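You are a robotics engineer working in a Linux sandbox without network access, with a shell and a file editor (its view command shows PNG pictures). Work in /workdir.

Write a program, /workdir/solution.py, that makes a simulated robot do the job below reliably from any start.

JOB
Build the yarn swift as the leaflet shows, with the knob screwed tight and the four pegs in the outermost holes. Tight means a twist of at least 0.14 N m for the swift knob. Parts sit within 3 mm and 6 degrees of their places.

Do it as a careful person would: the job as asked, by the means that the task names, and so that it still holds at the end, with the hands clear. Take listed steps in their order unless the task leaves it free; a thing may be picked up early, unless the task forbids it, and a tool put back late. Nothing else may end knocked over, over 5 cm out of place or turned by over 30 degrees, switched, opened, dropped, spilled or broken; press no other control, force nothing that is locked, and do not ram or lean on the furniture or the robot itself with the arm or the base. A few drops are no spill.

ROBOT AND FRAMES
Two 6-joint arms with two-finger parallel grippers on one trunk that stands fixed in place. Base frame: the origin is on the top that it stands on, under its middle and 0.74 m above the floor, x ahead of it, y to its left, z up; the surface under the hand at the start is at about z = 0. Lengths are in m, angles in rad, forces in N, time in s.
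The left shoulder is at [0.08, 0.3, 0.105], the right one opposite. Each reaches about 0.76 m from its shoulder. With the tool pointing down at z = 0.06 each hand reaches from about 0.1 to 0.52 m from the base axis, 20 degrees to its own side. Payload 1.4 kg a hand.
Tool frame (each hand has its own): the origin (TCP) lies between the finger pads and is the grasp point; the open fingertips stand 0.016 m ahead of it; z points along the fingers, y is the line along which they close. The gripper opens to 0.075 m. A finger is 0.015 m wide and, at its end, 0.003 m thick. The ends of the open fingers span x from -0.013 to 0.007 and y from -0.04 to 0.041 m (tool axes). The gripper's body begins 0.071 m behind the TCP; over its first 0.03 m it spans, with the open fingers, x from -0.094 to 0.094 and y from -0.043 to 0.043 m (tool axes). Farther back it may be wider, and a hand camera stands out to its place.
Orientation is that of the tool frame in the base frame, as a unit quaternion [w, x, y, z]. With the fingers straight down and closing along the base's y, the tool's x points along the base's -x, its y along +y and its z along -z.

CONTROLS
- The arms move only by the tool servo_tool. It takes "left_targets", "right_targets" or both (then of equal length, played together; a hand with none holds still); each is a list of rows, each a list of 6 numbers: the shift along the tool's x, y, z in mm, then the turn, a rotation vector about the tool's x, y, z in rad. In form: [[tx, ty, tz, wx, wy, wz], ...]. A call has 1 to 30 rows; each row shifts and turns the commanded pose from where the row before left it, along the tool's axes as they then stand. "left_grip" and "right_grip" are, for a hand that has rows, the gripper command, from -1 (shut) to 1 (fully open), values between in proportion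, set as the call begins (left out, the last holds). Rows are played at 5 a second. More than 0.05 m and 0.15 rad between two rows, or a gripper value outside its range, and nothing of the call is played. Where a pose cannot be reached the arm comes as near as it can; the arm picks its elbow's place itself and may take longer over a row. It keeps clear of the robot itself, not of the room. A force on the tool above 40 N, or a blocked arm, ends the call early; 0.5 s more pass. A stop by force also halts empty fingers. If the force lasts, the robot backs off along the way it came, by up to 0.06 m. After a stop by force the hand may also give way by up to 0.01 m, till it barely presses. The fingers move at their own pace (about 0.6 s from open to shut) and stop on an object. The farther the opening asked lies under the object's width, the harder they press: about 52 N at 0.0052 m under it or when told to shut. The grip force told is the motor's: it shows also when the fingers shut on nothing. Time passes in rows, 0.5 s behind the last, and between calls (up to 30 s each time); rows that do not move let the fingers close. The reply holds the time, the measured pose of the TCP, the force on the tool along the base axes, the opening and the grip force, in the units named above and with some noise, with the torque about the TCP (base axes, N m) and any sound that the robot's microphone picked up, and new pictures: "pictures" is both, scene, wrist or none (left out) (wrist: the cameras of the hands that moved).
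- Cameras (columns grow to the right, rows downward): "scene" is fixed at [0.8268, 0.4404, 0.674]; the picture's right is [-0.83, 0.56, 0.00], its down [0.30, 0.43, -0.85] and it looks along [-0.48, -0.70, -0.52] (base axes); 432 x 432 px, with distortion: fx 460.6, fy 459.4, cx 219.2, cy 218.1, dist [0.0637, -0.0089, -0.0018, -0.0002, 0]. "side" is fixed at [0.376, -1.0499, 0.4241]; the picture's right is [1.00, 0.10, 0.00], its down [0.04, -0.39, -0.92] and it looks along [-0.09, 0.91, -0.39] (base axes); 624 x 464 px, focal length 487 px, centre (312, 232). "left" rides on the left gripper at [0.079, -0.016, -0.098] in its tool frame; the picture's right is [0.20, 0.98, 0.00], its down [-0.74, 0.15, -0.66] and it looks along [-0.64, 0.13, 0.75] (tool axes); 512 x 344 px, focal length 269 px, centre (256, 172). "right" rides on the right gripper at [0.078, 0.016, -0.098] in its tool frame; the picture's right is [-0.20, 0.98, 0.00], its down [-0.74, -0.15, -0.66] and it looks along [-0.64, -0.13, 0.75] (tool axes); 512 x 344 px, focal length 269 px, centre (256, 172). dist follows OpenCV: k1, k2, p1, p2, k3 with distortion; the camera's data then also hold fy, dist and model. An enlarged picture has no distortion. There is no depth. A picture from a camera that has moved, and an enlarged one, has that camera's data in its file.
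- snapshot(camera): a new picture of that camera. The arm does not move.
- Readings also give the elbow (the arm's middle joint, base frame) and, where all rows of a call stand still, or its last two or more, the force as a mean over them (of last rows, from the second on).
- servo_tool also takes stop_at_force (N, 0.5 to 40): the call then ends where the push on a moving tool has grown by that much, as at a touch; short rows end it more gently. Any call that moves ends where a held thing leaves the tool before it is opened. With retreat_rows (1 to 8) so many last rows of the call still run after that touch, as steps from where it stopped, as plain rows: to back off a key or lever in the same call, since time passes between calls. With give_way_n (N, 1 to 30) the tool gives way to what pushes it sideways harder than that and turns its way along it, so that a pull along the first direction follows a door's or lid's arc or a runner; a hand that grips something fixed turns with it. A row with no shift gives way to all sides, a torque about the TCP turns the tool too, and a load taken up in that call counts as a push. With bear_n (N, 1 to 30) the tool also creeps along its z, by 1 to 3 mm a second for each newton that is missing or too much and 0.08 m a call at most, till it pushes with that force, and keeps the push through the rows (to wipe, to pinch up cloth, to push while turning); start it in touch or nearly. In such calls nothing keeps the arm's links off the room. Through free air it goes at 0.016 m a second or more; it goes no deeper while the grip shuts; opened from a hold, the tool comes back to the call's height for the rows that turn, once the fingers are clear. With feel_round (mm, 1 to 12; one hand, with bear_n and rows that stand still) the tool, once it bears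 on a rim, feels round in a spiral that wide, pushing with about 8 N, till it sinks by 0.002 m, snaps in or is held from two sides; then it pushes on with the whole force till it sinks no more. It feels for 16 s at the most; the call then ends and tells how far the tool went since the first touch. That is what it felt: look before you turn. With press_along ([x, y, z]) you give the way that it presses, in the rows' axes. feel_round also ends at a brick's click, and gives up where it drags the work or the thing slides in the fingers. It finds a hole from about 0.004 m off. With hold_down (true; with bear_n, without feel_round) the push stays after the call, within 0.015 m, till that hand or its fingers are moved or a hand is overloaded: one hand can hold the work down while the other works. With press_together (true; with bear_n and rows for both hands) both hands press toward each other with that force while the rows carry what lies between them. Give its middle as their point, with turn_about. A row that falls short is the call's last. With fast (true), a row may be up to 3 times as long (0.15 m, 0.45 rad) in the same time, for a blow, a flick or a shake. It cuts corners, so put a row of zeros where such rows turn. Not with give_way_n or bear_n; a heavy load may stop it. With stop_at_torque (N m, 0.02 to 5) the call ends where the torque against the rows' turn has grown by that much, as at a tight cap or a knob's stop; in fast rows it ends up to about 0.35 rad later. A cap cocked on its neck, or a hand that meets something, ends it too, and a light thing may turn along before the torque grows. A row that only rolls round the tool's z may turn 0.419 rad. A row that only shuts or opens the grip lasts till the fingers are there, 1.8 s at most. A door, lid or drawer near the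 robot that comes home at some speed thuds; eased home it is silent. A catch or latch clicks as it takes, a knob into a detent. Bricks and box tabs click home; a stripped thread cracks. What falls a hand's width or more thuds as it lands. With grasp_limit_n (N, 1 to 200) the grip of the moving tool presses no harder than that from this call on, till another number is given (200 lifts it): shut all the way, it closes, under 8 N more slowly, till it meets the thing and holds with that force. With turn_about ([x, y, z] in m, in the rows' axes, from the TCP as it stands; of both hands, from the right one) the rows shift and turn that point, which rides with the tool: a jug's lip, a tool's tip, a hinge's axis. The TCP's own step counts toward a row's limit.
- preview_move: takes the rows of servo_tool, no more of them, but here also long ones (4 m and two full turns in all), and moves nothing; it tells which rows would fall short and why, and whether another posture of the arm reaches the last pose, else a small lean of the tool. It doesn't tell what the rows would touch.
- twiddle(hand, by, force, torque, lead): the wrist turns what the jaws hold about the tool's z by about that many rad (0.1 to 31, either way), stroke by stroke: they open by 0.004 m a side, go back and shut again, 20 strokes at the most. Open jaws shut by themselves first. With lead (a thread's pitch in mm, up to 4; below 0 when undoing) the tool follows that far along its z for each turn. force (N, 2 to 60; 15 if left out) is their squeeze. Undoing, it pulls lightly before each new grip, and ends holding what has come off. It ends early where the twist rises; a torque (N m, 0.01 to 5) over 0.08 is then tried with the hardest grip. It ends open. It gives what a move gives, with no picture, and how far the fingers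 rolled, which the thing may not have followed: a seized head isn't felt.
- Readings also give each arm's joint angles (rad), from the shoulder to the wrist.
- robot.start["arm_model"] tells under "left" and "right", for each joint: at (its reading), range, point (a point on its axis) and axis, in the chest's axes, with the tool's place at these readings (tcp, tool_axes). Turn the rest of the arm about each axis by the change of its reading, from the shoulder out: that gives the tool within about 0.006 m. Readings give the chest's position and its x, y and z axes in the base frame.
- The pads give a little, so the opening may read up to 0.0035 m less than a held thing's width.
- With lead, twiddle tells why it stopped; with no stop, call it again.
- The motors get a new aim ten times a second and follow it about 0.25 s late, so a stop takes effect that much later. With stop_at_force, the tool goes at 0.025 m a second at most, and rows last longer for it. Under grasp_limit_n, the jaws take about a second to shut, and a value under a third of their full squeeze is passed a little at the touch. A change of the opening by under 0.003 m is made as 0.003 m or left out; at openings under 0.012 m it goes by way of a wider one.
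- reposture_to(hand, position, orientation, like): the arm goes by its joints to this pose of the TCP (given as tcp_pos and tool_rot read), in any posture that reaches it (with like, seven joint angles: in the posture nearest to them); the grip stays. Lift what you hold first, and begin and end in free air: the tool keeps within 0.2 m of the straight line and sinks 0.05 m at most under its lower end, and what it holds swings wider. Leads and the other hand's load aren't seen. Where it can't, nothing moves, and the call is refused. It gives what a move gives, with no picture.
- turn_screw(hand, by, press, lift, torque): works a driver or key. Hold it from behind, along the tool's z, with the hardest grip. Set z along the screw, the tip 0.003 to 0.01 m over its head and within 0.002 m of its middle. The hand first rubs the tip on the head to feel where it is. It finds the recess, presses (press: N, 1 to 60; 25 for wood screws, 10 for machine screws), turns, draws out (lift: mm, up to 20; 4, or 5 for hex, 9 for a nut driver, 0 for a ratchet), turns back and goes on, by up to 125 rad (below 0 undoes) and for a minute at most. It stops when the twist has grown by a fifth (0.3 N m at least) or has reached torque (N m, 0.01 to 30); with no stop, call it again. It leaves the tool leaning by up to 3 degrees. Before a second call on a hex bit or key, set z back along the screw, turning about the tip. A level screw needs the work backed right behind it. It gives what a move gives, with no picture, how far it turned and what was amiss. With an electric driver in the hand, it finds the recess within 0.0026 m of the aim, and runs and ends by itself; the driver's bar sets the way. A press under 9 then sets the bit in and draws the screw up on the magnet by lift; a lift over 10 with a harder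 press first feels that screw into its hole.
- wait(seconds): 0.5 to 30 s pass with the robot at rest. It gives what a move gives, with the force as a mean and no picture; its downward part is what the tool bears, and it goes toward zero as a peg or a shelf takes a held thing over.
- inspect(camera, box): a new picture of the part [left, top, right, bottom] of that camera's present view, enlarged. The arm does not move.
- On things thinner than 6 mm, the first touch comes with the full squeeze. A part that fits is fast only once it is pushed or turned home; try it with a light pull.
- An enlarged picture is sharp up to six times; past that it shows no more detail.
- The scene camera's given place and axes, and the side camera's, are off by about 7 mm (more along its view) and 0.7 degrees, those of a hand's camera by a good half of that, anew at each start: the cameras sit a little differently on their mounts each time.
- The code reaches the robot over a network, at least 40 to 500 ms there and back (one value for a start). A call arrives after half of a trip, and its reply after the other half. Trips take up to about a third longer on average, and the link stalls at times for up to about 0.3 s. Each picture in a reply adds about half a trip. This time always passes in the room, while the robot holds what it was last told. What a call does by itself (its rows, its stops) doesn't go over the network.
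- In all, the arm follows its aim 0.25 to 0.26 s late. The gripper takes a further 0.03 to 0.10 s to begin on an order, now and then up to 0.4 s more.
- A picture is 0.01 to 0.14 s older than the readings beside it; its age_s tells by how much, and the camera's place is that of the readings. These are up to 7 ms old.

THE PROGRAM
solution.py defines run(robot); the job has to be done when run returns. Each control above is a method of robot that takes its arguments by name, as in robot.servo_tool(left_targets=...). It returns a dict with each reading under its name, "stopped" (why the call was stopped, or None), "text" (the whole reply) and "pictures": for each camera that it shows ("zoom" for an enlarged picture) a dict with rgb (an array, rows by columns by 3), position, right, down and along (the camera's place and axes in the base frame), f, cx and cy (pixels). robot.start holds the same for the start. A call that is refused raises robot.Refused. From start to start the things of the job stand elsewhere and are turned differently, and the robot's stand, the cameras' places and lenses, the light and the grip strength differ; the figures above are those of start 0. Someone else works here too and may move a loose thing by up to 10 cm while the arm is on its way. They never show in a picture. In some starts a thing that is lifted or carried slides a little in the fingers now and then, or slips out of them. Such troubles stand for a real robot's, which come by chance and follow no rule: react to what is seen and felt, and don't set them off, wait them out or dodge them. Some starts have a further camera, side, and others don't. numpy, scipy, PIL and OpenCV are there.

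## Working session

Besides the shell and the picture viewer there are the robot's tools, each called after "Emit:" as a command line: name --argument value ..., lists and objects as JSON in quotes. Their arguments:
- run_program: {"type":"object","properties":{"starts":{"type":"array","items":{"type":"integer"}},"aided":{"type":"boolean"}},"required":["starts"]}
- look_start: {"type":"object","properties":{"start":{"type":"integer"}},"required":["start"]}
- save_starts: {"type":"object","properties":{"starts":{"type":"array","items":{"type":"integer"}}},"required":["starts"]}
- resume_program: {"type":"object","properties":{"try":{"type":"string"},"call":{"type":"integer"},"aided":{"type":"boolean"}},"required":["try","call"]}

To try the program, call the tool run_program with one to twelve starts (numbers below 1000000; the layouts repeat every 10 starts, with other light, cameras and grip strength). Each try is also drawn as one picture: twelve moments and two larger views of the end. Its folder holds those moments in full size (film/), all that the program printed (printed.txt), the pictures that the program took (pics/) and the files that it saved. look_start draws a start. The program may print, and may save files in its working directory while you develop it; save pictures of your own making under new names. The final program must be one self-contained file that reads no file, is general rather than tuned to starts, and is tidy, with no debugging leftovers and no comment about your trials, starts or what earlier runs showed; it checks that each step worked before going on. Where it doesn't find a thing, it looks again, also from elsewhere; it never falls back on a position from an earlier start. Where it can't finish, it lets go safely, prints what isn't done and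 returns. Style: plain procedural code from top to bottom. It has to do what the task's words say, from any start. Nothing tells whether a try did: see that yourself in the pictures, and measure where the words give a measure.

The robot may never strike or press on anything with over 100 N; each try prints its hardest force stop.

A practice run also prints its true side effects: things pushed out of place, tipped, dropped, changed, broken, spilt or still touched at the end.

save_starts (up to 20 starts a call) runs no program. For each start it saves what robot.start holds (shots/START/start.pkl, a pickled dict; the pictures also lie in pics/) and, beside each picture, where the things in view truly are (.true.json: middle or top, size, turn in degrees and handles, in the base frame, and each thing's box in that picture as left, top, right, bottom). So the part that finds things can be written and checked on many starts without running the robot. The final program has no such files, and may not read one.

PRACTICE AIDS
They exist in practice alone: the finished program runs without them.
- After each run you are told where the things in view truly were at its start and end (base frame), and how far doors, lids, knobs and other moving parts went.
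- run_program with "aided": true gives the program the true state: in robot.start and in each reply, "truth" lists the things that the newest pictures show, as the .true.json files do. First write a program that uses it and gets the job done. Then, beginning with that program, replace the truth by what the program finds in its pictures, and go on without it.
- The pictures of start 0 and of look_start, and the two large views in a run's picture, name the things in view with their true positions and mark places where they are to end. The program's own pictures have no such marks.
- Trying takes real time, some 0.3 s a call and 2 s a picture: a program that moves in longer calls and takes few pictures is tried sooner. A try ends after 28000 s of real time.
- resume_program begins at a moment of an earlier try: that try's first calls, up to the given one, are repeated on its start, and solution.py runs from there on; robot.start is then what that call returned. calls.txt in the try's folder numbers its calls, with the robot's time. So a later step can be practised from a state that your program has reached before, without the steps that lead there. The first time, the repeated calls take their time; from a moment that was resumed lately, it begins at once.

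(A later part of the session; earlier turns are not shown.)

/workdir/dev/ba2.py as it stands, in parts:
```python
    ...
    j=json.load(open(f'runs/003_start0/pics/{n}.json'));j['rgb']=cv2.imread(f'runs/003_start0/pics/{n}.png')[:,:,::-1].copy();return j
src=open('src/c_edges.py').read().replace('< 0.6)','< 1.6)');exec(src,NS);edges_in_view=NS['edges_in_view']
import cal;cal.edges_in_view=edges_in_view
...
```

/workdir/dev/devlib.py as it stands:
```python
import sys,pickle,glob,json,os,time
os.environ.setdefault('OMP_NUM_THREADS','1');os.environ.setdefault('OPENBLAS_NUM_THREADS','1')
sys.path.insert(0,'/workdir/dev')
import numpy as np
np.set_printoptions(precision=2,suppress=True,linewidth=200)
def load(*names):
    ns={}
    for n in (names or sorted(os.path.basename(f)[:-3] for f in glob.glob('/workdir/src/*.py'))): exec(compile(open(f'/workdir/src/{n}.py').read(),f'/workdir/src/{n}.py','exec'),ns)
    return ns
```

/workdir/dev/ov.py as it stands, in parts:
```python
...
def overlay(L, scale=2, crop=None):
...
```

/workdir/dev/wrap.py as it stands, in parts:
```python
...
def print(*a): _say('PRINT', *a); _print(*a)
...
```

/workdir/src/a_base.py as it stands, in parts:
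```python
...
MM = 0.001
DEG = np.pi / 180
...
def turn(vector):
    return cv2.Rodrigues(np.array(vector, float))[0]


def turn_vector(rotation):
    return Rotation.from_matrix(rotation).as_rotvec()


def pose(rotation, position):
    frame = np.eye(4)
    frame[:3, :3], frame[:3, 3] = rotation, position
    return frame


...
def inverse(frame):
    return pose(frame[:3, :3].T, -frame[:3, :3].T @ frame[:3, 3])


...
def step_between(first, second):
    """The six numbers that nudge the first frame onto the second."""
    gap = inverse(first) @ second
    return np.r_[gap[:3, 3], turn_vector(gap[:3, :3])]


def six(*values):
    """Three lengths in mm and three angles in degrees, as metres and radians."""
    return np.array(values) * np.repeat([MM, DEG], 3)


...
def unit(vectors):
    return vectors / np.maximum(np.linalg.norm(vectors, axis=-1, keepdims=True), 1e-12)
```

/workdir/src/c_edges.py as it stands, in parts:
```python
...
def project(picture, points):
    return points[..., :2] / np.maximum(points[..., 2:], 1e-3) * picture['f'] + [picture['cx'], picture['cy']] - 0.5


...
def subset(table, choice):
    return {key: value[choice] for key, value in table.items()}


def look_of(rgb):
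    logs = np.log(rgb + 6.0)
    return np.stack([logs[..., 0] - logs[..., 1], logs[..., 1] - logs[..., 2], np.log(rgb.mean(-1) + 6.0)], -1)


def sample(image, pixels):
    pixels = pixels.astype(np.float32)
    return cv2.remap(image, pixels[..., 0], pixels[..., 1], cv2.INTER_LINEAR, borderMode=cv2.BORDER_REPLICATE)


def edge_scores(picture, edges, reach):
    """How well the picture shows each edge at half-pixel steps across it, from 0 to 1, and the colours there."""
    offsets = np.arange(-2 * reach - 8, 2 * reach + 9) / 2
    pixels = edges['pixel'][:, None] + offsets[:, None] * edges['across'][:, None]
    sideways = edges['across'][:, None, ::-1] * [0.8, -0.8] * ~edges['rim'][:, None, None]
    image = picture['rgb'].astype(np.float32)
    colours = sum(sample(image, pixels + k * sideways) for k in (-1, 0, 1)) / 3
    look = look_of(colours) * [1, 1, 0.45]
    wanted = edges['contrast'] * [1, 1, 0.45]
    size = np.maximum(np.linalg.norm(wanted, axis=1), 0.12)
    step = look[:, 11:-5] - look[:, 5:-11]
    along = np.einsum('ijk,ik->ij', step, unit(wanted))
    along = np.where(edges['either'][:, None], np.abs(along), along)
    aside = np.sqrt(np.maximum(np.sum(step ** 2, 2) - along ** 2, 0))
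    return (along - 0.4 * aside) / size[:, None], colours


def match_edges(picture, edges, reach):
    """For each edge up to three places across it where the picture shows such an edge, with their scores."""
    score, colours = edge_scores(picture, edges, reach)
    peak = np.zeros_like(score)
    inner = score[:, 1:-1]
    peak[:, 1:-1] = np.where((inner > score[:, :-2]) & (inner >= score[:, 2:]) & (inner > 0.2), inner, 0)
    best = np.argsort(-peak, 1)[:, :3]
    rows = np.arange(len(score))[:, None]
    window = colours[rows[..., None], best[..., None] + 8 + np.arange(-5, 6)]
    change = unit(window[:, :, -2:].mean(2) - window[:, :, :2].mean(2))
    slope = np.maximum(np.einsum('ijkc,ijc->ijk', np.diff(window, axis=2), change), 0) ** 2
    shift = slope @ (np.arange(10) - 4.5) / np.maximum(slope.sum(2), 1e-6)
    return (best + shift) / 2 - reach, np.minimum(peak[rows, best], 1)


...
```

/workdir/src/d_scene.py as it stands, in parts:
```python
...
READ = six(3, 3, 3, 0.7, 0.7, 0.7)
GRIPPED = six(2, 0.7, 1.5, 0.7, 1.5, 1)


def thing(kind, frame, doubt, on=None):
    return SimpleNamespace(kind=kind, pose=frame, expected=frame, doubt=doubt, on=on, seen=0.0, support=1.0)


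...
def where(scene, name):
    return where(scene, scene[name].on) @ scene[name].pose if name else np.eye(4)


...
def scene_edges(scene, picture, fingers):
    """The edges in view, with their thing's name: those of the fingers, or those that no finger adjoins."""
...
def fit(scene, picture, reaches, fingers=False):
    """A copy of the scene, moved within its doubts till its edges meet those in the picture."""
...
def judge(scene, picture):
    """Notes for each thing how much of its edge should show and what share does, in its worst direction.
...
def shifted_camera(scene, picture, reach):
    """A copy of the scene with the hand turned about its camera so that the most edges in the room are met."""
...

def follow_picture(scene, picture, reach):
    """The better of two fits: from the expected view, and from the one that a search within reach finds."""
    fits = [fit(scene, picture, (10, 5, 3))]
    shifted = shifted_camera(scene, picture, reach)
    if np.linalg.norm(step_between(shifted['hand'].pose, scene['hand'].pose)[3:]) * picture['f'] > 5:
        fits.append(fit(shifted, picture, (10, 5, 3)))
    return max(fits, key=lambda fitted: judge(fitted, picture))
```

View /tmp/o.png

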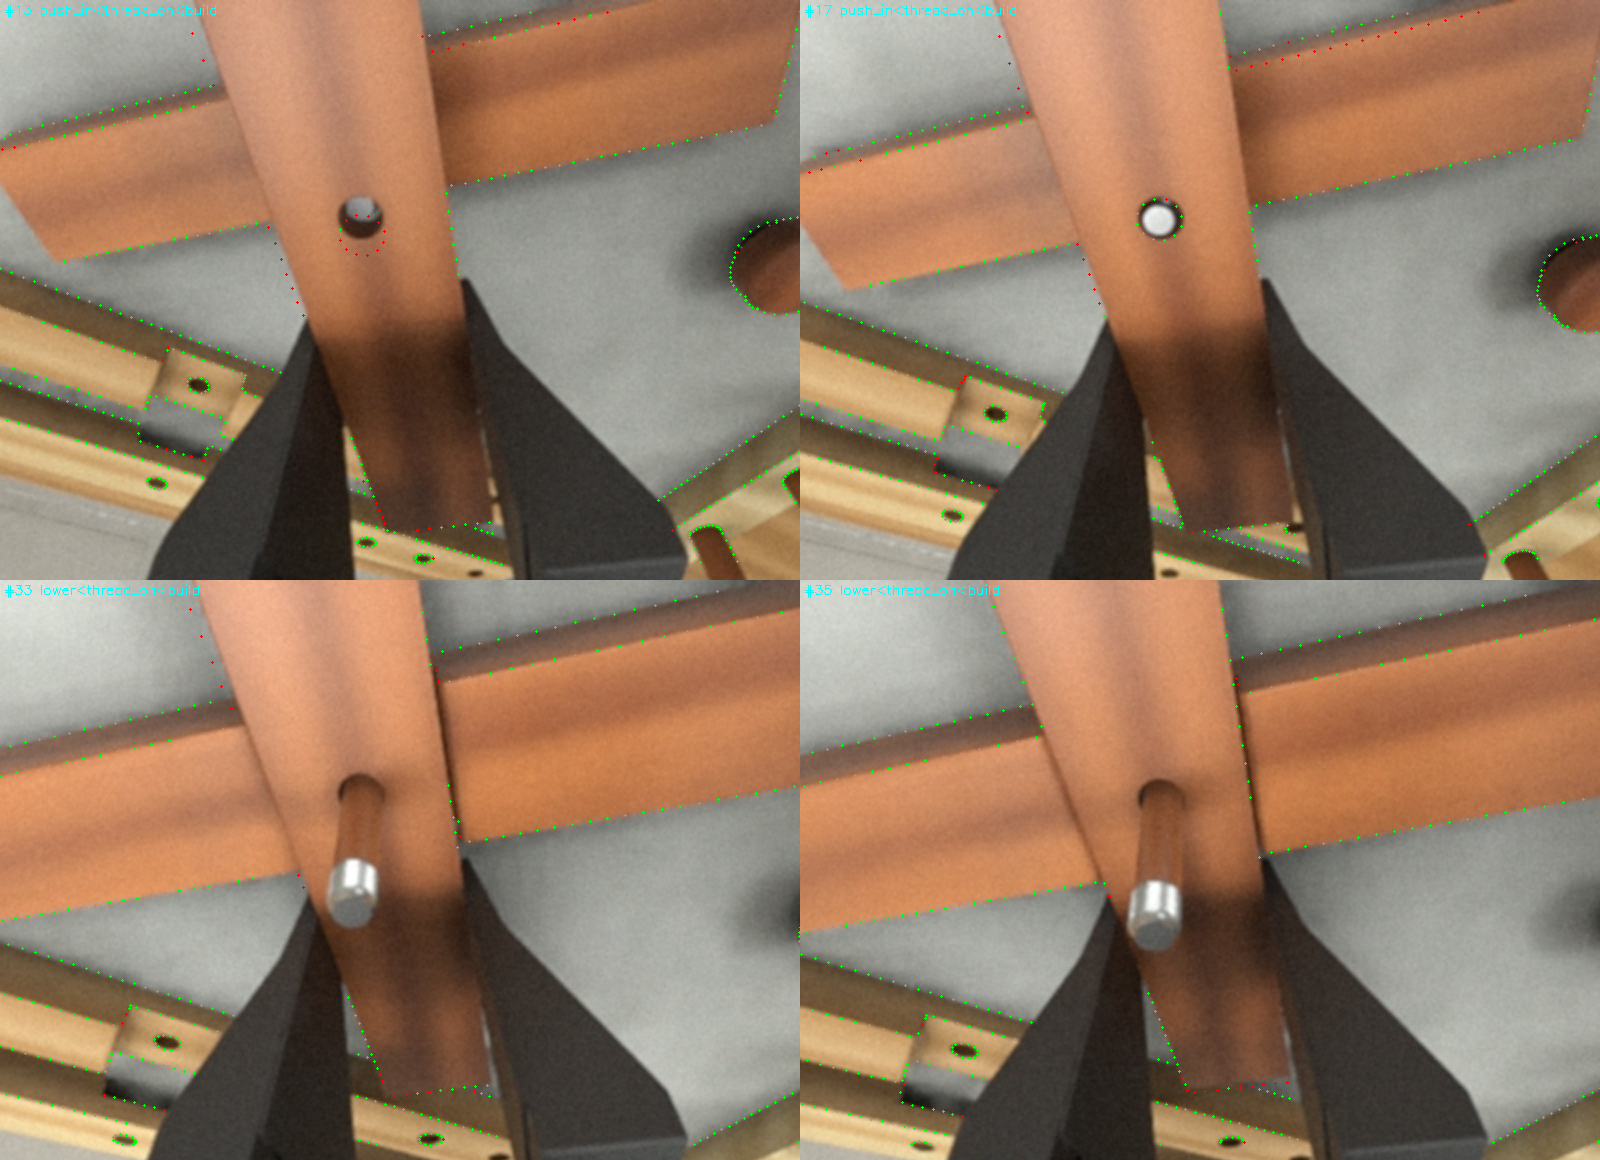

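```bash
cd /workdir && python - <<'EOF'
def sub(path, a, b, n=1):
    s=open(path).read(); assert a in s, (path, a); open(path,'w').write(s.replace(a,b,n))
s=open('src/c_edges.py').read()
a=s.index("def edge_scores("); b=s.index("def match_edges(")
s=s[:a]+'''def agreement(edges, steps):
    """How well changes of look agree with those across the edges: 1 where they are the same."""
    wanted, steps = edges['contrast'] * [1, 1, 0.45], steps * [1, 1, 0.45]
    along = np.einsum('ijk,ik->ij', steps, unit(wanted))
    along = np.where(edges['either'][:, None], np.abs(along), along)
    aside = np.sqrt(np.maximum(np.sum(steps ** 2, 2) - along ** 2, 0))
    return (along - 0.4 * aside) / np.maximum(np.linalg.norm(wanted, axis=1), 0.12)[:, None]


def edge_scores(picture, edges, reach):
    """How well the picture shows each edge at half-pixel steps across it, and the colours there."""
    offsets = np.arange(-2 * reach - 8, 2 * reach + 9) / 2
    pixels = edges['pixel'][:, None] + offsets[:, None] * edges['across'][:, None]
    sideways = edges['across'][:, None, ::-1] * [0.8, -0.8] * ~edges['rim'][:, None, None]
    image = picture['rgb'].astype(np.float32)
    colours = sum(sample(image, pixels + k * sideways) for k in (-1, 0, 1)) / 3
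    look = look_of(colours)
    return agreement(edges, look[:, 11:-5] - look[:, 5:-11]), colours


def met_under(picture, edges, moves):
    """For each move of the edges, given in the camera's frame, the length of them that the picture shows."""
    look = look_of(cv2.GaussianBlur(picture['rgb'].astype(np.float32), (0, 0), 1))
    pixels = project(picture, np.einsum('mij,pj->pmi', moves[:, :3, :3], edges['point']) + moves[:, :3, 3])
    across = 2.5 * edges['across'][:, None]
    scores = agreement(edges, sample(look, pixels + across) - sample(look, pixels - across))
    return np.minimum(edges['length'], 8) * np.where(edges['rim'], 2, 1) @ np.clip(scores, 0, 0.7)


'''+s[b:]
open('src/c_edges.py','w').write(s)
s=open('src/d_scene.py').read()
a=s.index("def follow_picture(")
s=s[:a]+'''def slid_load(scene, picture, name):
    """Copies of the scene with the held part slid between the fingers to where most of its edges are met."""
    edges, camera = scene_edges(scene, picture, False), scene['camera'].pose
    edges = subset(edges, edges['name'] == name)
    met = met_under(picture, edges, inverse(camera) @ SLIDES @ camera) if len(edges['name']) else []
    return [{**scene, name: thing(scene[name].kind, slide @ scene[name].pose, GRIPPED, 'hand')} for slide in SLIDES[np.argsort(met)[-4:]]]


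def follow_picture(scene, picture, held):
    """The best of several fits: from the expected view, from a shifted one, and with the held part slid."""
    fits = [fit(scene, picture, (10, 5, 3))]
    shifted = shifted_camera(scene, picture, 24)
    if np.linalg.norm(step_between(shifted['hand'].pose, scene['hand'].pose)[3:]) * picture['f'] > 5:
        fits.append(fit(shifted, picture, (10, 5, 3)))
    best = max(fits, key=lambda fitted: judge(fitted, picture))
    if held and best[held].support < 0.8:
        fits = [best] + [fit(slid, picture, (5, 3)) for slid in slid_load(best, picture, held)]
        best = max(fits, key=lambda fitted: judge(fitted, picture) + 30 * (fitted is fits[0]))
    return best


'''
s=s.replace("""GRIPPED = six(2, 0.7, 1.5, 0.7, 1.5, 1)
""","""GRIPPED = six(2, 0.7, 2, 0.7, 2, 1)
SLIDES = np.array([pose(turn([0, angle * DEG, 0]), [x * MM, 0, z * MM])
                   for x, z, angle in product(np.arange(-12, 13, 1.5), np.arange(-4.5, 13, 1.5), range(-20, 21, 2))])
""")
open('src/d_scene.py','w').write(s)
EOF
cat > dev/t12.py <<'EOF'
import sys, pickle, numpy as np, time, cv2
sys.path.insert(0,'/workdir/dev')
from devlib import load
G=load(); globals().update(G)
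from ov import overlay
np.set_printoptions(precision=2, suppress=True, linewidth=220, sign=' ', floatmode='fixed')
st, LOG, calls = pickle.load(open(sys.argv[1]+'/log.pkl', 'rb'))
a,b=int(sys.argv[2]),int(sys.argv[3])
held=LOG[a]['held']; item=LOG[a]['scene'][held]; item.doubt=GRIPPED; first=item.pose
ims=[]
for i in range(a+1,b+1):
    L=LOG[i]; sc={**L['scene'], held:item}
    t=time.time(); sc=follow_picture(sc,L['picture'],held); item=sc[held]
    d=item.pose@inverse(first)
    print(i, np.r_[d[:3,3]*1000, turn_vector(d[:3,:3])/DEG], 'sup %.2f share %.2f'%(item.support,item.met/item.shown), '%.2fs'%(time.time()-t))
    ims.append(overlay({**L,'scene':sc},2,(60,0,460,290)))
sel=[ims[int(k)-a-1] for k in sys.argv[4:]]
if sel: cv2.imwrite('/tmp/o.png',np.vstack([np.hstack(sel[k:k+2]) for k in range(0,len(sel),2)]))
EOF
python dev/t12.py runs/017_start0 10 35 11 13 33 35
```

```text
11 [ 1.06  0.06  1.60 -0.03 -3.87  0.09] sup 0.82 share 0.94 0.71s
12 [ 1.15  0.06  1.58 -0.06 -3.93  0.12] sup 0.66 share 0.87 0.57s
13 [ 1.16  0.07  1.59 -0.03 -3.95  0.12] sup 0.57 share 0.86 0.81s
14 [ 1.22  0.10  1.49 -0.03 -3.93  0.10] sup 0.62 share 0.85 0.87s
15 [ 1.13  0.06  1.62 -0.04 -3.92  0.11] sup 0.68 share 0.84 0.61s
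16 [ 1.14  0.07  1.58 -0.02 -3.99  0.16] sup 0.64 share 0.86 0.56s
17 [ 1.19  0.07  1.52 -0.02 -3.93  0.14] sup 0.80 share 0.93 0.18s
18 [ 1.12  0.08  1.61 -0.03 -3.96  0.10] sup 0.73 share 0.88 0.63s
19 [ 1.11  0.08  1.63 -0.02 -3.93  0.13] sup 0.60 share 0.84 1.07s
20 [ 1.18  0.07  1.60 -0.02 -3.87  0.14] sup 0.49 share 0.81 0.92s
21 [ 1.12  0.06  1.62 -0.02 -3.88  0.14] sup 0.49 share 0.82 1.04s
22 [ 1.19  0.06  1.56 -0.04 -3.94  0.12] sup 0.77 share 0.93 0.55s
23 [ 1.12  0.07  1.59 -0.03 -3.94  0.14] sup 0.57 share 0.86 0.55s
24 [ 1.48  0.15  1.14 -0.07 -3.73  0.11] sup 0.61 share 0.85 0.97s
25 [ 1.22  0.15  1.10 -0.02 -3.54  0.15] sup 0.80 share 0.90 0.17s
26 [ 1.24  0.11  1.51 -0.03 -3.86  0.16] sup 0.48 share 0.83 1.48s
27 [ 1.68  0.16  1.25 -0.04 -3.92  0.06] sup 0.56 share 0.85 1.15s
28 [ 1.44  0.13  1.32 -0.02 -3.77  0.14] sup 0.90 share 0.95 0.12s
29 [ 1.41  0.15  1.31 -0.05 -3.86  0.14] sup 0.91 share 0.98 0.11s
30 [ 2.07  0.24  4.89 -0.08 -5.94  0.13] sup 0.73 share 0.92 0.75s
31 [ 2.22  0.22  4.38 -0.13 -5.13  0.18] sup 0.82 share 0.95 0.54s
32 [ 2.20  0.26  4.08 -0.14 -3.42  0.07] sup 0.74 share 0.93 0.43s
33 [ 1.75  0.19  4.25 -0.10 -1.46  0.02] sup 0.75 share 0.92 0.61s
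34 [ 1.57  0.21  4.16 -0.07  0.26 -0.07] sup 0.91 share 0.97 0.58s
35 [ 1.29  0.11  4.40 -0.11  0.65 -0.12] sup 0.91 share 0.97 0.43s
```

```bash
cd /workdir && ls && wc -l src/*.py && cat mk.sh && cat src/a_base.py src/b_shapes.py
```

```text
__pycache__
dev
kin.py
lg.sh
mk.sh
mm.py
mont.py
pics
runs
shots
show.py
solution.py
src
start0
   88 src/a_base.py
   96 src/b_shapes.py
  150 src/c_edges.py
  128 src/d_scene.py
  170 src/e_arm.py
  187 src/f_find.py
  125 src/g_plan.py
  156 src/h_handle.py
  159 src/z_run.py
 1259 total
#!/bin/bash
cd /workdir; cat src/*.py > solution.py; [ "$1" = final ] || cat dev/wrap.py >> solution.py; python -m py_compile solution.py
"""Builds the yarn swift with one arm, guided by that hand's camera.

A model of the kit is fitted to the edges in every picture. That tells where the hand truly is, where the
parts lie and how a held part sits in the fingers; the moves are then corrected for the joints' play.
"""
from copy import copy
from itertools import product
from types import SimpleNamespace

import cv2
import numpy as np
from scipy.linalg import eigh
from scipy.optimize import least_squares
from scipy.spatial.transform import Rotation

UP = np.array([0.0, 0.0, 1.0])
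MM = 0.001
DEG = np.pi / 180


class Setback(Exception):
    """Something that ends the present try at a step."""


# ---------------------------------------------------------------- poses

def turn(vector):
    return cv2.Rodrigues(np.array(vector, float))[0]


def turn_vector(rotation):
    return Rotation.from_matrix(rotation).as_rotvec()


def pose(rotation, position):
    frame = np.eye(4)
    frame[:3, :3], frame[:3, 3] = rotation, position
    return frame


def flat(x, y, z, yaw=0.0):
    return pose(turn(UP * yaw), [x, y, z])


def raised(frame, height):
    return pose(frame[:3, :3], frame[:3, 3] + UP * height)


def inverse(frame):
    return pose(frame[:3, :3].T, -frame[:3, :3].T @ frame[:3, 3])


def place(frame, points):
    return np.asarray(points, float) @ frame[:3, :3].T + frame[:3, 3]


def nudge(frame, step):
    """The frame shifted and turned by six numbers along its own axes."""
    return frame @ pose(turn(step[3:]), step[:3])


def step_between(first, second):
    """The six numbers that nudge the first frame onto the second."""
    gap = inverse(first) @ second
    return np.r_[gap[:3, 3], turn_vector(gap[:3, :3])]


def six(*values):
    """Three lengths in mm and three angles in degrees, as metres and radians."""
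    return np.array(values) * np.repeat([MM, DEG], 3)


def yaw_of(frame):
    return np.arctan2(frame[1, 0], frame[0, 0])


def tilt_of(frame):
    return np.arccos(np.clip(frame[2, 2], -1, 1))


def wrap(angle, period=2 * np.pi):
    return (angle + period / 2) % period - period / 2


def unit(vectors):
    return vectors / np.maximum(np.linalg.norm(vectors, axis=-1, keepdims=True), 1e-12)


# ---------------------------------------------------------------- the shapes of the kit and the fingers (in mm)

# What things are made of, and how that looks beside the mat: log red/green, log green/blue, log brightness.
MAT, RED, YELLOW, PALE, WHITE, STEEL, PURPLE, TABLE, FINGER = range(9)
LOOKS = np.array([[0, 0, 0], [0.43, 0.32, -0.2], [0.22, 0.32, 0.1], [0.14, 0.27, 0.05], [0, 0, 0.35], [0, 0, 0.3],
                  [0.25, -0.35, -0.3], [0.23, 0.29, -0.1], [0, 0, -0.9]])


def solid(low, high, stuff):
    """The convex body between two rings of corners: its planes, and points along its edges."""
    count = len(low)
    corners = np.vstack([low, high]) * MM
    ring, after = np.arange(count), (np.arange(count) + 1) % count
    faces = [corners[[i, j, count + j, count + i]] for i, j in zip(ring, after)] + [corners[:count], corners[count:]]
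    middle = corners.mean(0)
    normals = unit(np.array([np.cross(face, np.roll(face, -1, 0)).sum(0) for face in faces]))
    centres = np.array([face.mean(0) for face in faces])
    normals *= np.sign(np.sum(normals * (centres - middle), 1))[:, None]
    edges = []
    for i, j in zip(ring, after):
        for a, b, left, right in ((j, count + j, i, j), (i, j, i, count), (count + i, count + j, i, count + 1)):
            along = corners[b] - corners[a]
            pieces = int(np.linalg.norm(along) / (4 * MM)) + 1
            for share in (np.arange(pieces) + 0.5) / pieces:
                edges.append(np.r_[corners[a] + share * along, along / pieces, normals[left], normals[right], count > 8])
    return dict(normals=normals, offsets=np.sum(normals * centres, 1), middle=middle, stuff=stuff, corners=corners,
                radius=np.linalg.norm(corners - middle, axis=1).max(), edges=np.array(edges))


def slab(outline, width, stuff, y=0.0):
    """An outline of x and z, drawn out along y."""
    return solid(*[[(x, y + side * width / 2, z) for x, z in outline] for side in (-1, 1)], stuff)


def block(x0, x1, z0, z1, width, stuff, y=0.0):
    return slab([(x0, z0), (x1, z0), (x1, z1), (x0, z1)], width, stuff, y)


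def circle(radius, z, count=24):
    angles = np.arange(count) * 2 * np.pi / count
    return np.c_[radius * np.cos(angles), radius * np.sin(angles), np.full(count, float(z))]


def lathe(profile, stuff):
    """A turned body from pairs of radius and height."""
    return [solid(circle(*low), circle(*high), stuff) for low, high in zip(profile, profile[1:]) if high[1] > low[1]]


def bar(length, width, height, notch, notch_up, stuff):
    """A bar with a half-lap notch in its middle and a bevel at each end."""
    def level(z):
        return z if notch_up else height - z
    end, gap = length / 2, notch / 2
    outline = [(gap, 0), (end, 0), (end, height - 3), (end - 3, height), (gap, height)]
    halves = [slab([(side * x, level(z)) for x, z in outline], width, stuff) for side in (-1, 1)]
    return halves + [block(-gap, gap, level(0), level(height / 2 - 0.2), width, stuff)]


def shape(solids, holes=()):
    """Solids and holes (x, z, radius), with all their edge points in one table."""
    spokes = circle(1, 0, 12)
    rims = [np.c_[(spokes * radius + [x, 0, z]) * MM, np.cross(UP, spokes) * radius * MM / 2,
                  np.tile(UP, (12, 1)), -spokes, np.full(12, 2)] for x, z, radius in holes]
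    table = np.vstack([body['edges'] for body in solids] + rims)
    corners = np.vstack([body['corners'] for body in solids])
    return dict(solids=solids, point=table[:, :3], tangent=table[:, 3:6], left=table[:, 6:9], right=table[:, 9:12],
                round=table[:, 12] == 1, rim=table[:, 12] == 2, size=np.ptp(corners, axis=0), stuff=solids[0]['stuff'])


def finger(side):
    levels = [(16, -5.1, 6.1, 2.9), (-9, -25, 6.8, 6.4), (-53, -45, 8, 23), (-71, -45, 8, 23)]
    rings = [[(back, 0, z), (front, 0, z), (front, side * thick, z), (back, side * thick, z)]
             for z, back, front, thick in levels]
    return shape([solid(low, high, FINGER) for low, high in zip(rings, rings[1:])])


PEG_HOLES = [(side * x, 18, 4.9) for side in (-1, 1) for x in (110, 145, 180)]
SHAPES = {
    'foot': shape(bar(219.8, 35.75, 20, 37.3, True, RED) + lathe([(4, 10), (4, 61)], STEEL)),
    'cross foot': shape(bar(219.8, 35.75, 20, 37.3, False, RED), [(0, 20, 4.5)]),
    'spacer': shape(lathe([(22, 0), (22, 11.3), (21.3, 12)], WHITE), [(0, 12, 4.5)]),
    'lower arm': shape(bar(399.8, 29.85, 18, 31.4, True, YELLOW), PEG_HOLES + [(0, 8.8, 4.5)]),
    'upper arm': shape(bar(399.8, 29.85, 18, 31.4, False, YELLOW), PEG_HOLES + [(0, 18, 4.5)]),
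    'knob': shape(lathe([(11, 0), (11, 5), (15.9, 7.8), (15.9, 17.5), (15, 20), (6, 23)], RED)),
    'peg': shape(lathe([(4.6, 0), (4.6, 16), (7.85, 16), (7.85, 73), (6.5, 78.5), (8.7, 83.6), (6, 91.6)], RED)),
    'rack': shape([block(-107.5, 107.5, 0, 18, 34, PALE)]),
    'board': shape([block(-312.2, 312.2, 0, 8, 324.4, MAT)]
                   + [block(side * 320, side * 312.2, 0, 8.04, 340, PURPLE) for side in (-1, 1)]
                   + [block(-312.2, 312.2, 0, 8.04, 7.8, PURPLE, side * 166.1) for side in (-1, 1)]),
    'finger -': finger(-1),
    'finger +': finger(1),
}
MAT_TOP = 8 * MM
BOLT_TOP = 61 * MM
```

```bash
cd /workdir && cat src/c_edges.py src/d_scene.py
```

```text
# ---------------------------------------------------------------- fitting shapes to the edges in a picture
# A "body" is a shape with a pose in the camera's frame.

def project(picture, points):
    return points[..., :2] / np.maximum(points[..., 2:], 1e-3) * picture['f'] + [picture['cx'], picture['cy']] - 0.5


def rays_of(picture, pixels):
    pixels = np.asarray(pixels, float)
    return np.concatenate([(pixels + 0.5 - [picture['cx'], picture['cy']]) / picture['f'], np.ones(pixels.shape[:-1] + (1,))], -1)


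def in_frame(picture, pixels):
    """Which pixels lie within the picture and above the gripper's body."""
    height, width = picture['rgb'].shape[:2]
    return (pixels > 5).all(-1) & (pixels < [width - 5, 0.82 * height]).all(-1)


def cast(bodies, rays):
    """What each ray meets first: its depth, the body's number, the stuff and the normal."""
    depth, owner = np.full(len(rays), np.inf), np.full(len(rays), -1)
    stuff, normal = np.full(len(rays), TABLE), np.zeros((len(rays), 3))
    ways = unit(rays)
    for number, (form, frame) in enumerate(bodies):
        for body in form['solids']:
            middle = place(frame, body['middle'])
            near = np.flatnonzero(np.maximum(ways @ middle, 0) ** 2 >= middle @ middle - body['radius'] ** 2)
            if not len(near):
                continue
            normals = body['normals'] @ frame[:3, :3].T
            slope = rays[near] @ normals.T
            reach = (body['offsets'] + normals @ frame[:3, 3]) / np.where(np.abs(slope) < 1e-12, 1e-12, slope)
            entering = np.where(slope < 0, reach, -np.inf)
            face, enter = entering.argmax(1), entering.max(1)
            hit = (enter < np.where(slope >= 0, reach, np.inf).min(1)) & (enter > 0) & (enter < depth[near])
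            index = near[hit]
            depth[index], owner[index], stuff[index], normal[index] = enter[hit], number, body['stuff'], normals[face[hit]]
    return depth, owner, stuff, normal


def edges_in_view(picture, bodies, up):
    """The edge points that the picture should show, each with the change of look across it."""
    found = []
    for number, (form, frame) in enumerate(bodies):
        point = place(frame, form['point'])
        left, right = form['left'] @ frame[:3, :3].T, form['right'] @ frame[:3, :3].T
        faces_left, faces_right = np.sum(left * point, 1) < 0, np.sum(right * point, 1) < 0
        crease = faces_left & faces_right & (np.sum(left * right, 1) < 0.5)
        pixel = project(picture, point)
        keep = np.where(form['rim'], np.sum(left * unit(point), 1) < -0.3, (faces_left != faces_right) | crease)
        keep &= (point[:, 2] > 0.02) & (point[:, 2] < 0.6) & in_frame(picture, pixel)
        index = np.flatnonzero(keep)
        along = project(picture, point[index] + form['tangent'][index] @ frame[:3, :3].T) - pixel[index]
        across = unit(along)[:, ::-1] * [1, -1]
        inward = project(picture, point[index] + right[index] * MM) - pixel[index]
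        across[form['rim'][index] & (np.sum(across * inward, 1) < 0)] *= -1
        found.append(dict(body=np.full(len(index), number), index=index, local=form['point'][index], point=point[index],
                          pixel=pixel[index], across=across, length=np.linalg.norm(along, axis=1), rim=form['rim'][index],
                          round=form['round'][index], left=left[index], right=right[index]))
    edges = {key: np.concatenate([entry[key] for entry in found]) for key in found[0]}
    depth = cast(bodies, edges['point'] / edges['point'][:, 2:])[0]
    edges = subset(edges, depth > edges['point'][:, 2] - 0.7 * MM)
    count = len(edges['body'])
    beside = np.vstack([edges['pixel'] - 2 * edges['across'], edges['pixel'] + 2 * edges['across']])
    depth, owner, stuff, normal = [value.reshape(2, count, *value.shape[1:]) for value in cast(bodies, rays_of(picture, beside))]
    own = owner == edges['body']
    adjoining = own & (edges['round'] | (np.maximum(np.sum(normal * edges['left'], 2), np.sum(normal * edges['right'], 2)) > 0.9))
    behind = ~adjoining & (depth > edges['point'][:, 2] - 3 * MM)
    same_face = (stuff[0] == stuff[1]) & (np.sum(normal[0] * normal[1], 1) > 0.5)
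    look = LOOKS[stuff]
    look[..., 2] -= np.where(owner < 0, 0, 0.45 * (1 - np.clip(normal @ up, 0, 1)) * (stuff != FINGER))
    edges['contrast'] = np.where(edges['rim'][:, None], [0, 0, -0.9], look[1] - look[0])
    edges['stuff'] = stuff.T
    edges['either'] = (stuff == WHITE).any(0) & (stuff == MAT).any(0)
    plain = adjoining.any(0) & (adjoining | behind).all(0) & ~same_face
    plain &= np.linalg.norm(edges['contrast'], axis=1) > 0.15
    plain &= (stuff != STEEL).all(0) & ((stuff != TABLE).all(0) | (stuff == RED).any(0) | (stuff == FINGER).any(0))
    return subset(edges, np.where(edges['rim'], own.all(0) & same_face, plain) & (edges['length'] > 0.2))


def subset(table, choice):
    return {key: value[choice] for key, value in table.items()}


def look_of(rgb):
    logs = np.log(rgb + 6.0)
    return np.stack([logs[..., 0] - logs[..., 1], logs[..., 1] - logs[..., 2], np.log(rgb.mean(-1) + 6.0)], -1)


def sample(image, pixels):
    pixels = pixels.astype(np.float32)
    return cv2.remap(image, pixels[..., 0], pixels[..., 1], cv2.INTER_LINEAR, borderMode=cv2.BORDER_REPLICATE)


def agreement(edges, steps):
    """How well changes of look agree with those across the edges: 1 where they are the same."""
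    wanted, steps = edges['contrast'] * [1, 1, 0.45], steps * [1, 1, 0.45]
    along = np.einsum('ijk,ik->ij', steps, unit(wanted))
    along = np.where(edges['either'][:, None], np.abs(along), along)
    aside = np.sqrt(np.maximum(np.sum(steps ** 2, 2) - along ** 2, 0))
    return (along - 0.4 * aside) / np.maximum(np.linalg.norm(wanted, axis=1), 0.12)[:, None]


def edge_scores(picture, edges, reach):
    """How well the picture shows each edge at half-pixel steps across it, and the colours there."""
    offsets = np.arange(-2 * reach - 8, 2 * reach + 9) / 2
    pixels = edges['pixel'][:, None] + offsets[:, None] * edges['across'][:, None]
    sideways = edges['across'][:, None, ::-1] * [0.8, -0.8] * ~edges['rim'][:, None, None]
    image = picture['rgb'].astype(np.float32)
    colours = sum(sample(image, pixels + k * sideways) for k in (-1, 0, 1)) / 3
    look = look_of(colours)
    return agreement(edges, look[:, 11:-5] - look[:, 5:-11]), colours


def met_under(picture, edges, moves):
    """For each move of the edges, given in the camera's frame, the length of them that the picture shows."""
    look = look_of(cv2.GaussianBlur(picture['rgb'].astype(np.float32), (0, 0), 1))
    pixels = project(picture, np.einsum('mij,pj->pmi', moves[:, :3, :3], edges['point']) + moves[:, :3, 3])
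    across = 2.5 * edges['across'][:, None]
    scores = agreement(edges, sample(look, pixels + across) - sample(look, pixels - across))
    return np.minimum(edges['length'], 8) * np.where(edges['rim'], 2, 1) @ np.clip(scores, 0, 0.7)


def match_edges(picture, edges, reach):
    """For each edge up to three places across it where the picture shows such an edge, with their scores."""
    score, colours = edge_scores(picture, edges, reach)
    peak = np.zeros_like(score)
    inner = score[:, 1:-1]
    peak[:, 1:-1] = np.where((inner > score[:, :-2]) & (inner >= score[:, 2:]) & (inner > 0.2), inner, 0)
    best = np.argsort(-peak, 1)[:, :3]
    rows = np.arange(len(score))[:, None]
    window = colours[rows[..., None], best[..., None] + 8 + np.arange(-5, 6)]
    change = unit(window[:, :, -2:].mean(2) - window[:, :, :2].mean(2))
    slope = np.maximum(np.einsum('ijkc,ijc->ijk', np.diff(window, axis=2), change), 0) ** 2
    shift = slope @ (np.arange(10) - 4.5) / np.maximum(slope.sum(2), 1e-6)
    return (best + shift) / 2 - reach, np.minimum(peak[rows, best], 1)


def best_shift(picture, edges, reach):
    """The shift in the picture at which the most edges are met."""
    score = np.clip(edge_scores(picture, edges, reach)[0], 0, 1).astype(np.float32)
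    score = cv2.blur(cv2.dilate(score, np.ones((1, 7))), (5, 1))
    grid = np.mgrid[-reach:reach + 1:2, -reach:reach + 1:2].reshape(2, -1).T
    grid = grid[np.linalg.norm(grid, axis=1) <= reach]
    column = np.rint((edges['across'] @ grid.T + reach) * 2).astype(int)
    weight = np.minimum(edges['length'], 6) * np.where(edges['rim'], 2, 1)
    total = weight @ np.take_along_axis(score, column, 1)
    return grid[np.argmax(total * (1 - 0.1 * np.sum(grid ** 2, 1) / reach ** 2))]


# ---------------------------------------------------------------- the scene: what is where
# Each thing has a pose on another thing (or in the room), the pose that was expected, and the doubt about that.

FIXED = six(0, 0, 0, 0, 0, 0)
LYING = six(1.2, 1.2, 0, 0, 0, 0.6)
ROUGH = six(8, 8, 0, 0, 0, 3)
READ = six(3, 3, 3, 0.7, 0.7, 0.7)
GRIPPED = six(2, 0.7, 2, 0.7, 2, 1)
SLIDES = np.array([pose(turn([0, angle * DEG, 0]), [x * MM, 0, z * MM])
                   for x, z, angle in product(np.arange(-12, 13, 1.5), np.arange(-4.5, 13, 1.5), range(-20, 21, 2))])


def thing(kind, frame, doubt, on=None):
    return SimpleNamespace(kind=kind, pose=frame, expected=frame, doubt=doubt, on=on, seen=0.0, support=1.0)


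def chain(scene, name):
    """The thing's name, and the names of all that it rests on."""
    return [name] + chain(scene, scene[name].on) if name else []


def where(scene, name):
    return where(scene, scene[name].on) @ scene[name].pose if name else np.eye(4)


def frames_in_camera(scene):
    room = inverse(where(scene, 'camera'))
    return {name: room @ where(scene, name) for name in scene}


def scene_edges(scene, picture, fingers):
    """The edges in view, with their thing's name: those of the fingers, or those that no finger adjoins."""
    frames = frames_in_camera(scene)
    names = [name for name in scene if scene[name].kind]
    edges = edges_in_view(picture, [(SHAPES[scene[name].kind], frames[name]) for name in names], where(scene, 'camera')[2, :3])
    edges['name'] = np.array(names)[edges['body']]
    at_finger = edges['stuff'] == FINGER
    if fingers:
        edges['contrast'] = np.sign(edges['contrast'][:, 2:]) * [0.1, 0.2, 1.0]
        return subset(edges, ~at_finger.all(1) & (edges['local'][:, 2] > -50 * MM))
    return subset(edges, ~at_finger.any(1))


def fit(scene, picture, reaches, fingers=False):
    """A copy of the scene, moved within its doubts till its edges meet those in the picture."""
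    scene = {name: copy(item) for name, item in scene.items()}
    for reach in reaches:
        edges = scene_edges(scene, picture, fingers)
        if not len(edges['name']):
            break
        offsets, scores = match_edges(picture, edges, reach)
        own = {name: edges['name'] == name for name in scene}
        rides = {name: sum(own[other] for other in scene if name in chain(scene, other)) - (name in chain(scene, 'camera'))
                 for name in scene if scene[name].doubt.any()}
        free = [name for name in rides if np.any(rides[name]) or name == 'hand']
        stiffness = 1 / np.maximum(np.concatenate([scene[name].doubt for name in free]), 1e-7) ** 2
        for scale in np.geomspace(reach / 1.5, reach / 6, 4):
            frames = frames_in_camera(scene)
            point = np.zeros_like(edges['point'])
            for name in scene:
                point[own[name]] = place(frames[name], edges['local'][own[name]])
            misses = offsets - np.sum((project(picture, point) - edges['pixel']) * edges['across'], 1)[:, None]
            trust = scores / (1 + (misses / scale) ** 2) ** 2
            best = np.arange(len(trust)), trust.argmax(1)
            weight = trust[best] * np.minimum(edges['length'], 6) / 6 / max(scale, 1.2) ** 2
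            pull = np.c_[edges['across'], -np.sum(edges['across'] * point[:, :2], 1) / point[:, 2]] * picture['f'] / point[:, 2:]
            slopes = np.hstack([np.c_[pull @ frames[name][:3, :3], np.cross(point - frames[name][:3, 3], pull) @ frames[name][:3, :3]]
                                * rides[name][:, None] for name in free])
            back = np.concatenate([step_between(scene[name].pose, scene[name].expected) for name in free])
            steps = np.linalg.solve(slopes.T @ (slopes * weight[:, None]) + np.diag(stiffness),
                                    slopes.T @ (weight * misses[best]) + stiffness * back)
            for name, step in zip(free, steps.reshape(-1, 6)):
                scene[name].pose = nudge(scene[name].pose, step)
    return scene


def judge(scene, picture):
    """Notes for each thing how much of its edge should show and what share does, in its worst direction.

    Returns the length of edge that is met, less that which is missed."""
    edges = scene_edges(scene, picture, False)
    met = np.zeros(len(edges['name']), bool)
    if len(met):
        offsets, scores = match_edges(picture, edges, 3)
        met = ((np.abs(offsets) < 1.3) & (scores > 0)).any(1)
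    frames = frames_in_camera(scene)
    for name, item in scene.items():
        own = subset(edges, edges['name'] == name)
        pull = np.c_[own['across'], -np.sum(own['across'] * own['point'][:, :2], 1) / own['point'][:, 2]]
        pull = unit(pull @ frames[name][:3, :2]) * np.sqrt(own['length'])[:, None]
        found = pull[met[edges['name'] == name]]
        item.shown, item.met = np.sum(pull ** 2), np.sum(found ** 2)
        item.seen = np.linalg.eigvalsh(pull.T @ pull)[0]
        item.support = eigh(found.T @ found + 2 * np.eye(2), pull.T @ pull + 3 * np.eye(2), eigvals_only=True)[0]
    return edges['length'] @ np.where(met, 1, -1)


def shifted_camera(scene, picture, reach):
    """A copy of the scene with the hand turned about its camera so that the most edges in the room are met."""
    edges = scene_edges(scene, picture, False)
    edges = subset(edges, np.array(['hand' not in chain(scene, name) for name in edges['name']], bool))
    across, down = best_shift(picture, edges, reach) / picture['f'] if len(edges['name']) else (0, 0)
    hand = copy(scene['hand'])
    hand.pose = nudge(where(scene, 'camera'), [0, 0, 0, down, -across, 0]) @ inverse(scene['camera'].pose)
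    return {**scene, 'hand': hand}


def slid_load(scene, picture, name):
    """Copies of the scene with the held part slid between the fingers to where most of its edges are met."""
    edges, camera = scene_edges(scene, picture, False), scene['camera'].pose
    edges = subset(edges, edges['name'] == name)
    met = met_under(picture, edges, inverse(camera) @ SLIDES @ camera) if len(edges['name']) else []
    return [{**scene, name: thing(scene[name].kind, slide @ scene[name].pose, GRIPPED, 'hand')} for slide in SLIDES[np.argsort(met)[-4:]]]


def follow_picture(scene, picture, held):
    """The best of several fits: from the expected view, from a shifted one, and with the held part slid."""
    fits = [fit(scene, picture, (10, 5, 3))]
    shifted = shifted_camera(scene, picture, 24)
    if np.linalg.norm(step_between(shifted['hand'].pose, scene['hand'].pose)[3:]) * picture['f'] > 5:
        fits.append(fit(shifted, picture, (10, 5, 3)))
    best = max(fits, key=lambda fitted: judge(fitted, picture))
    if held and best[held].support < 0.8:
        fits = [best] + [fit(slid, picture, (5, 3)) for slid in slid_load(best, picture, held)]
        best = max(fits, key=lambda fitted: judge(fitted, picture) + 30 * (fitted is fits[0]))
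    return best
```

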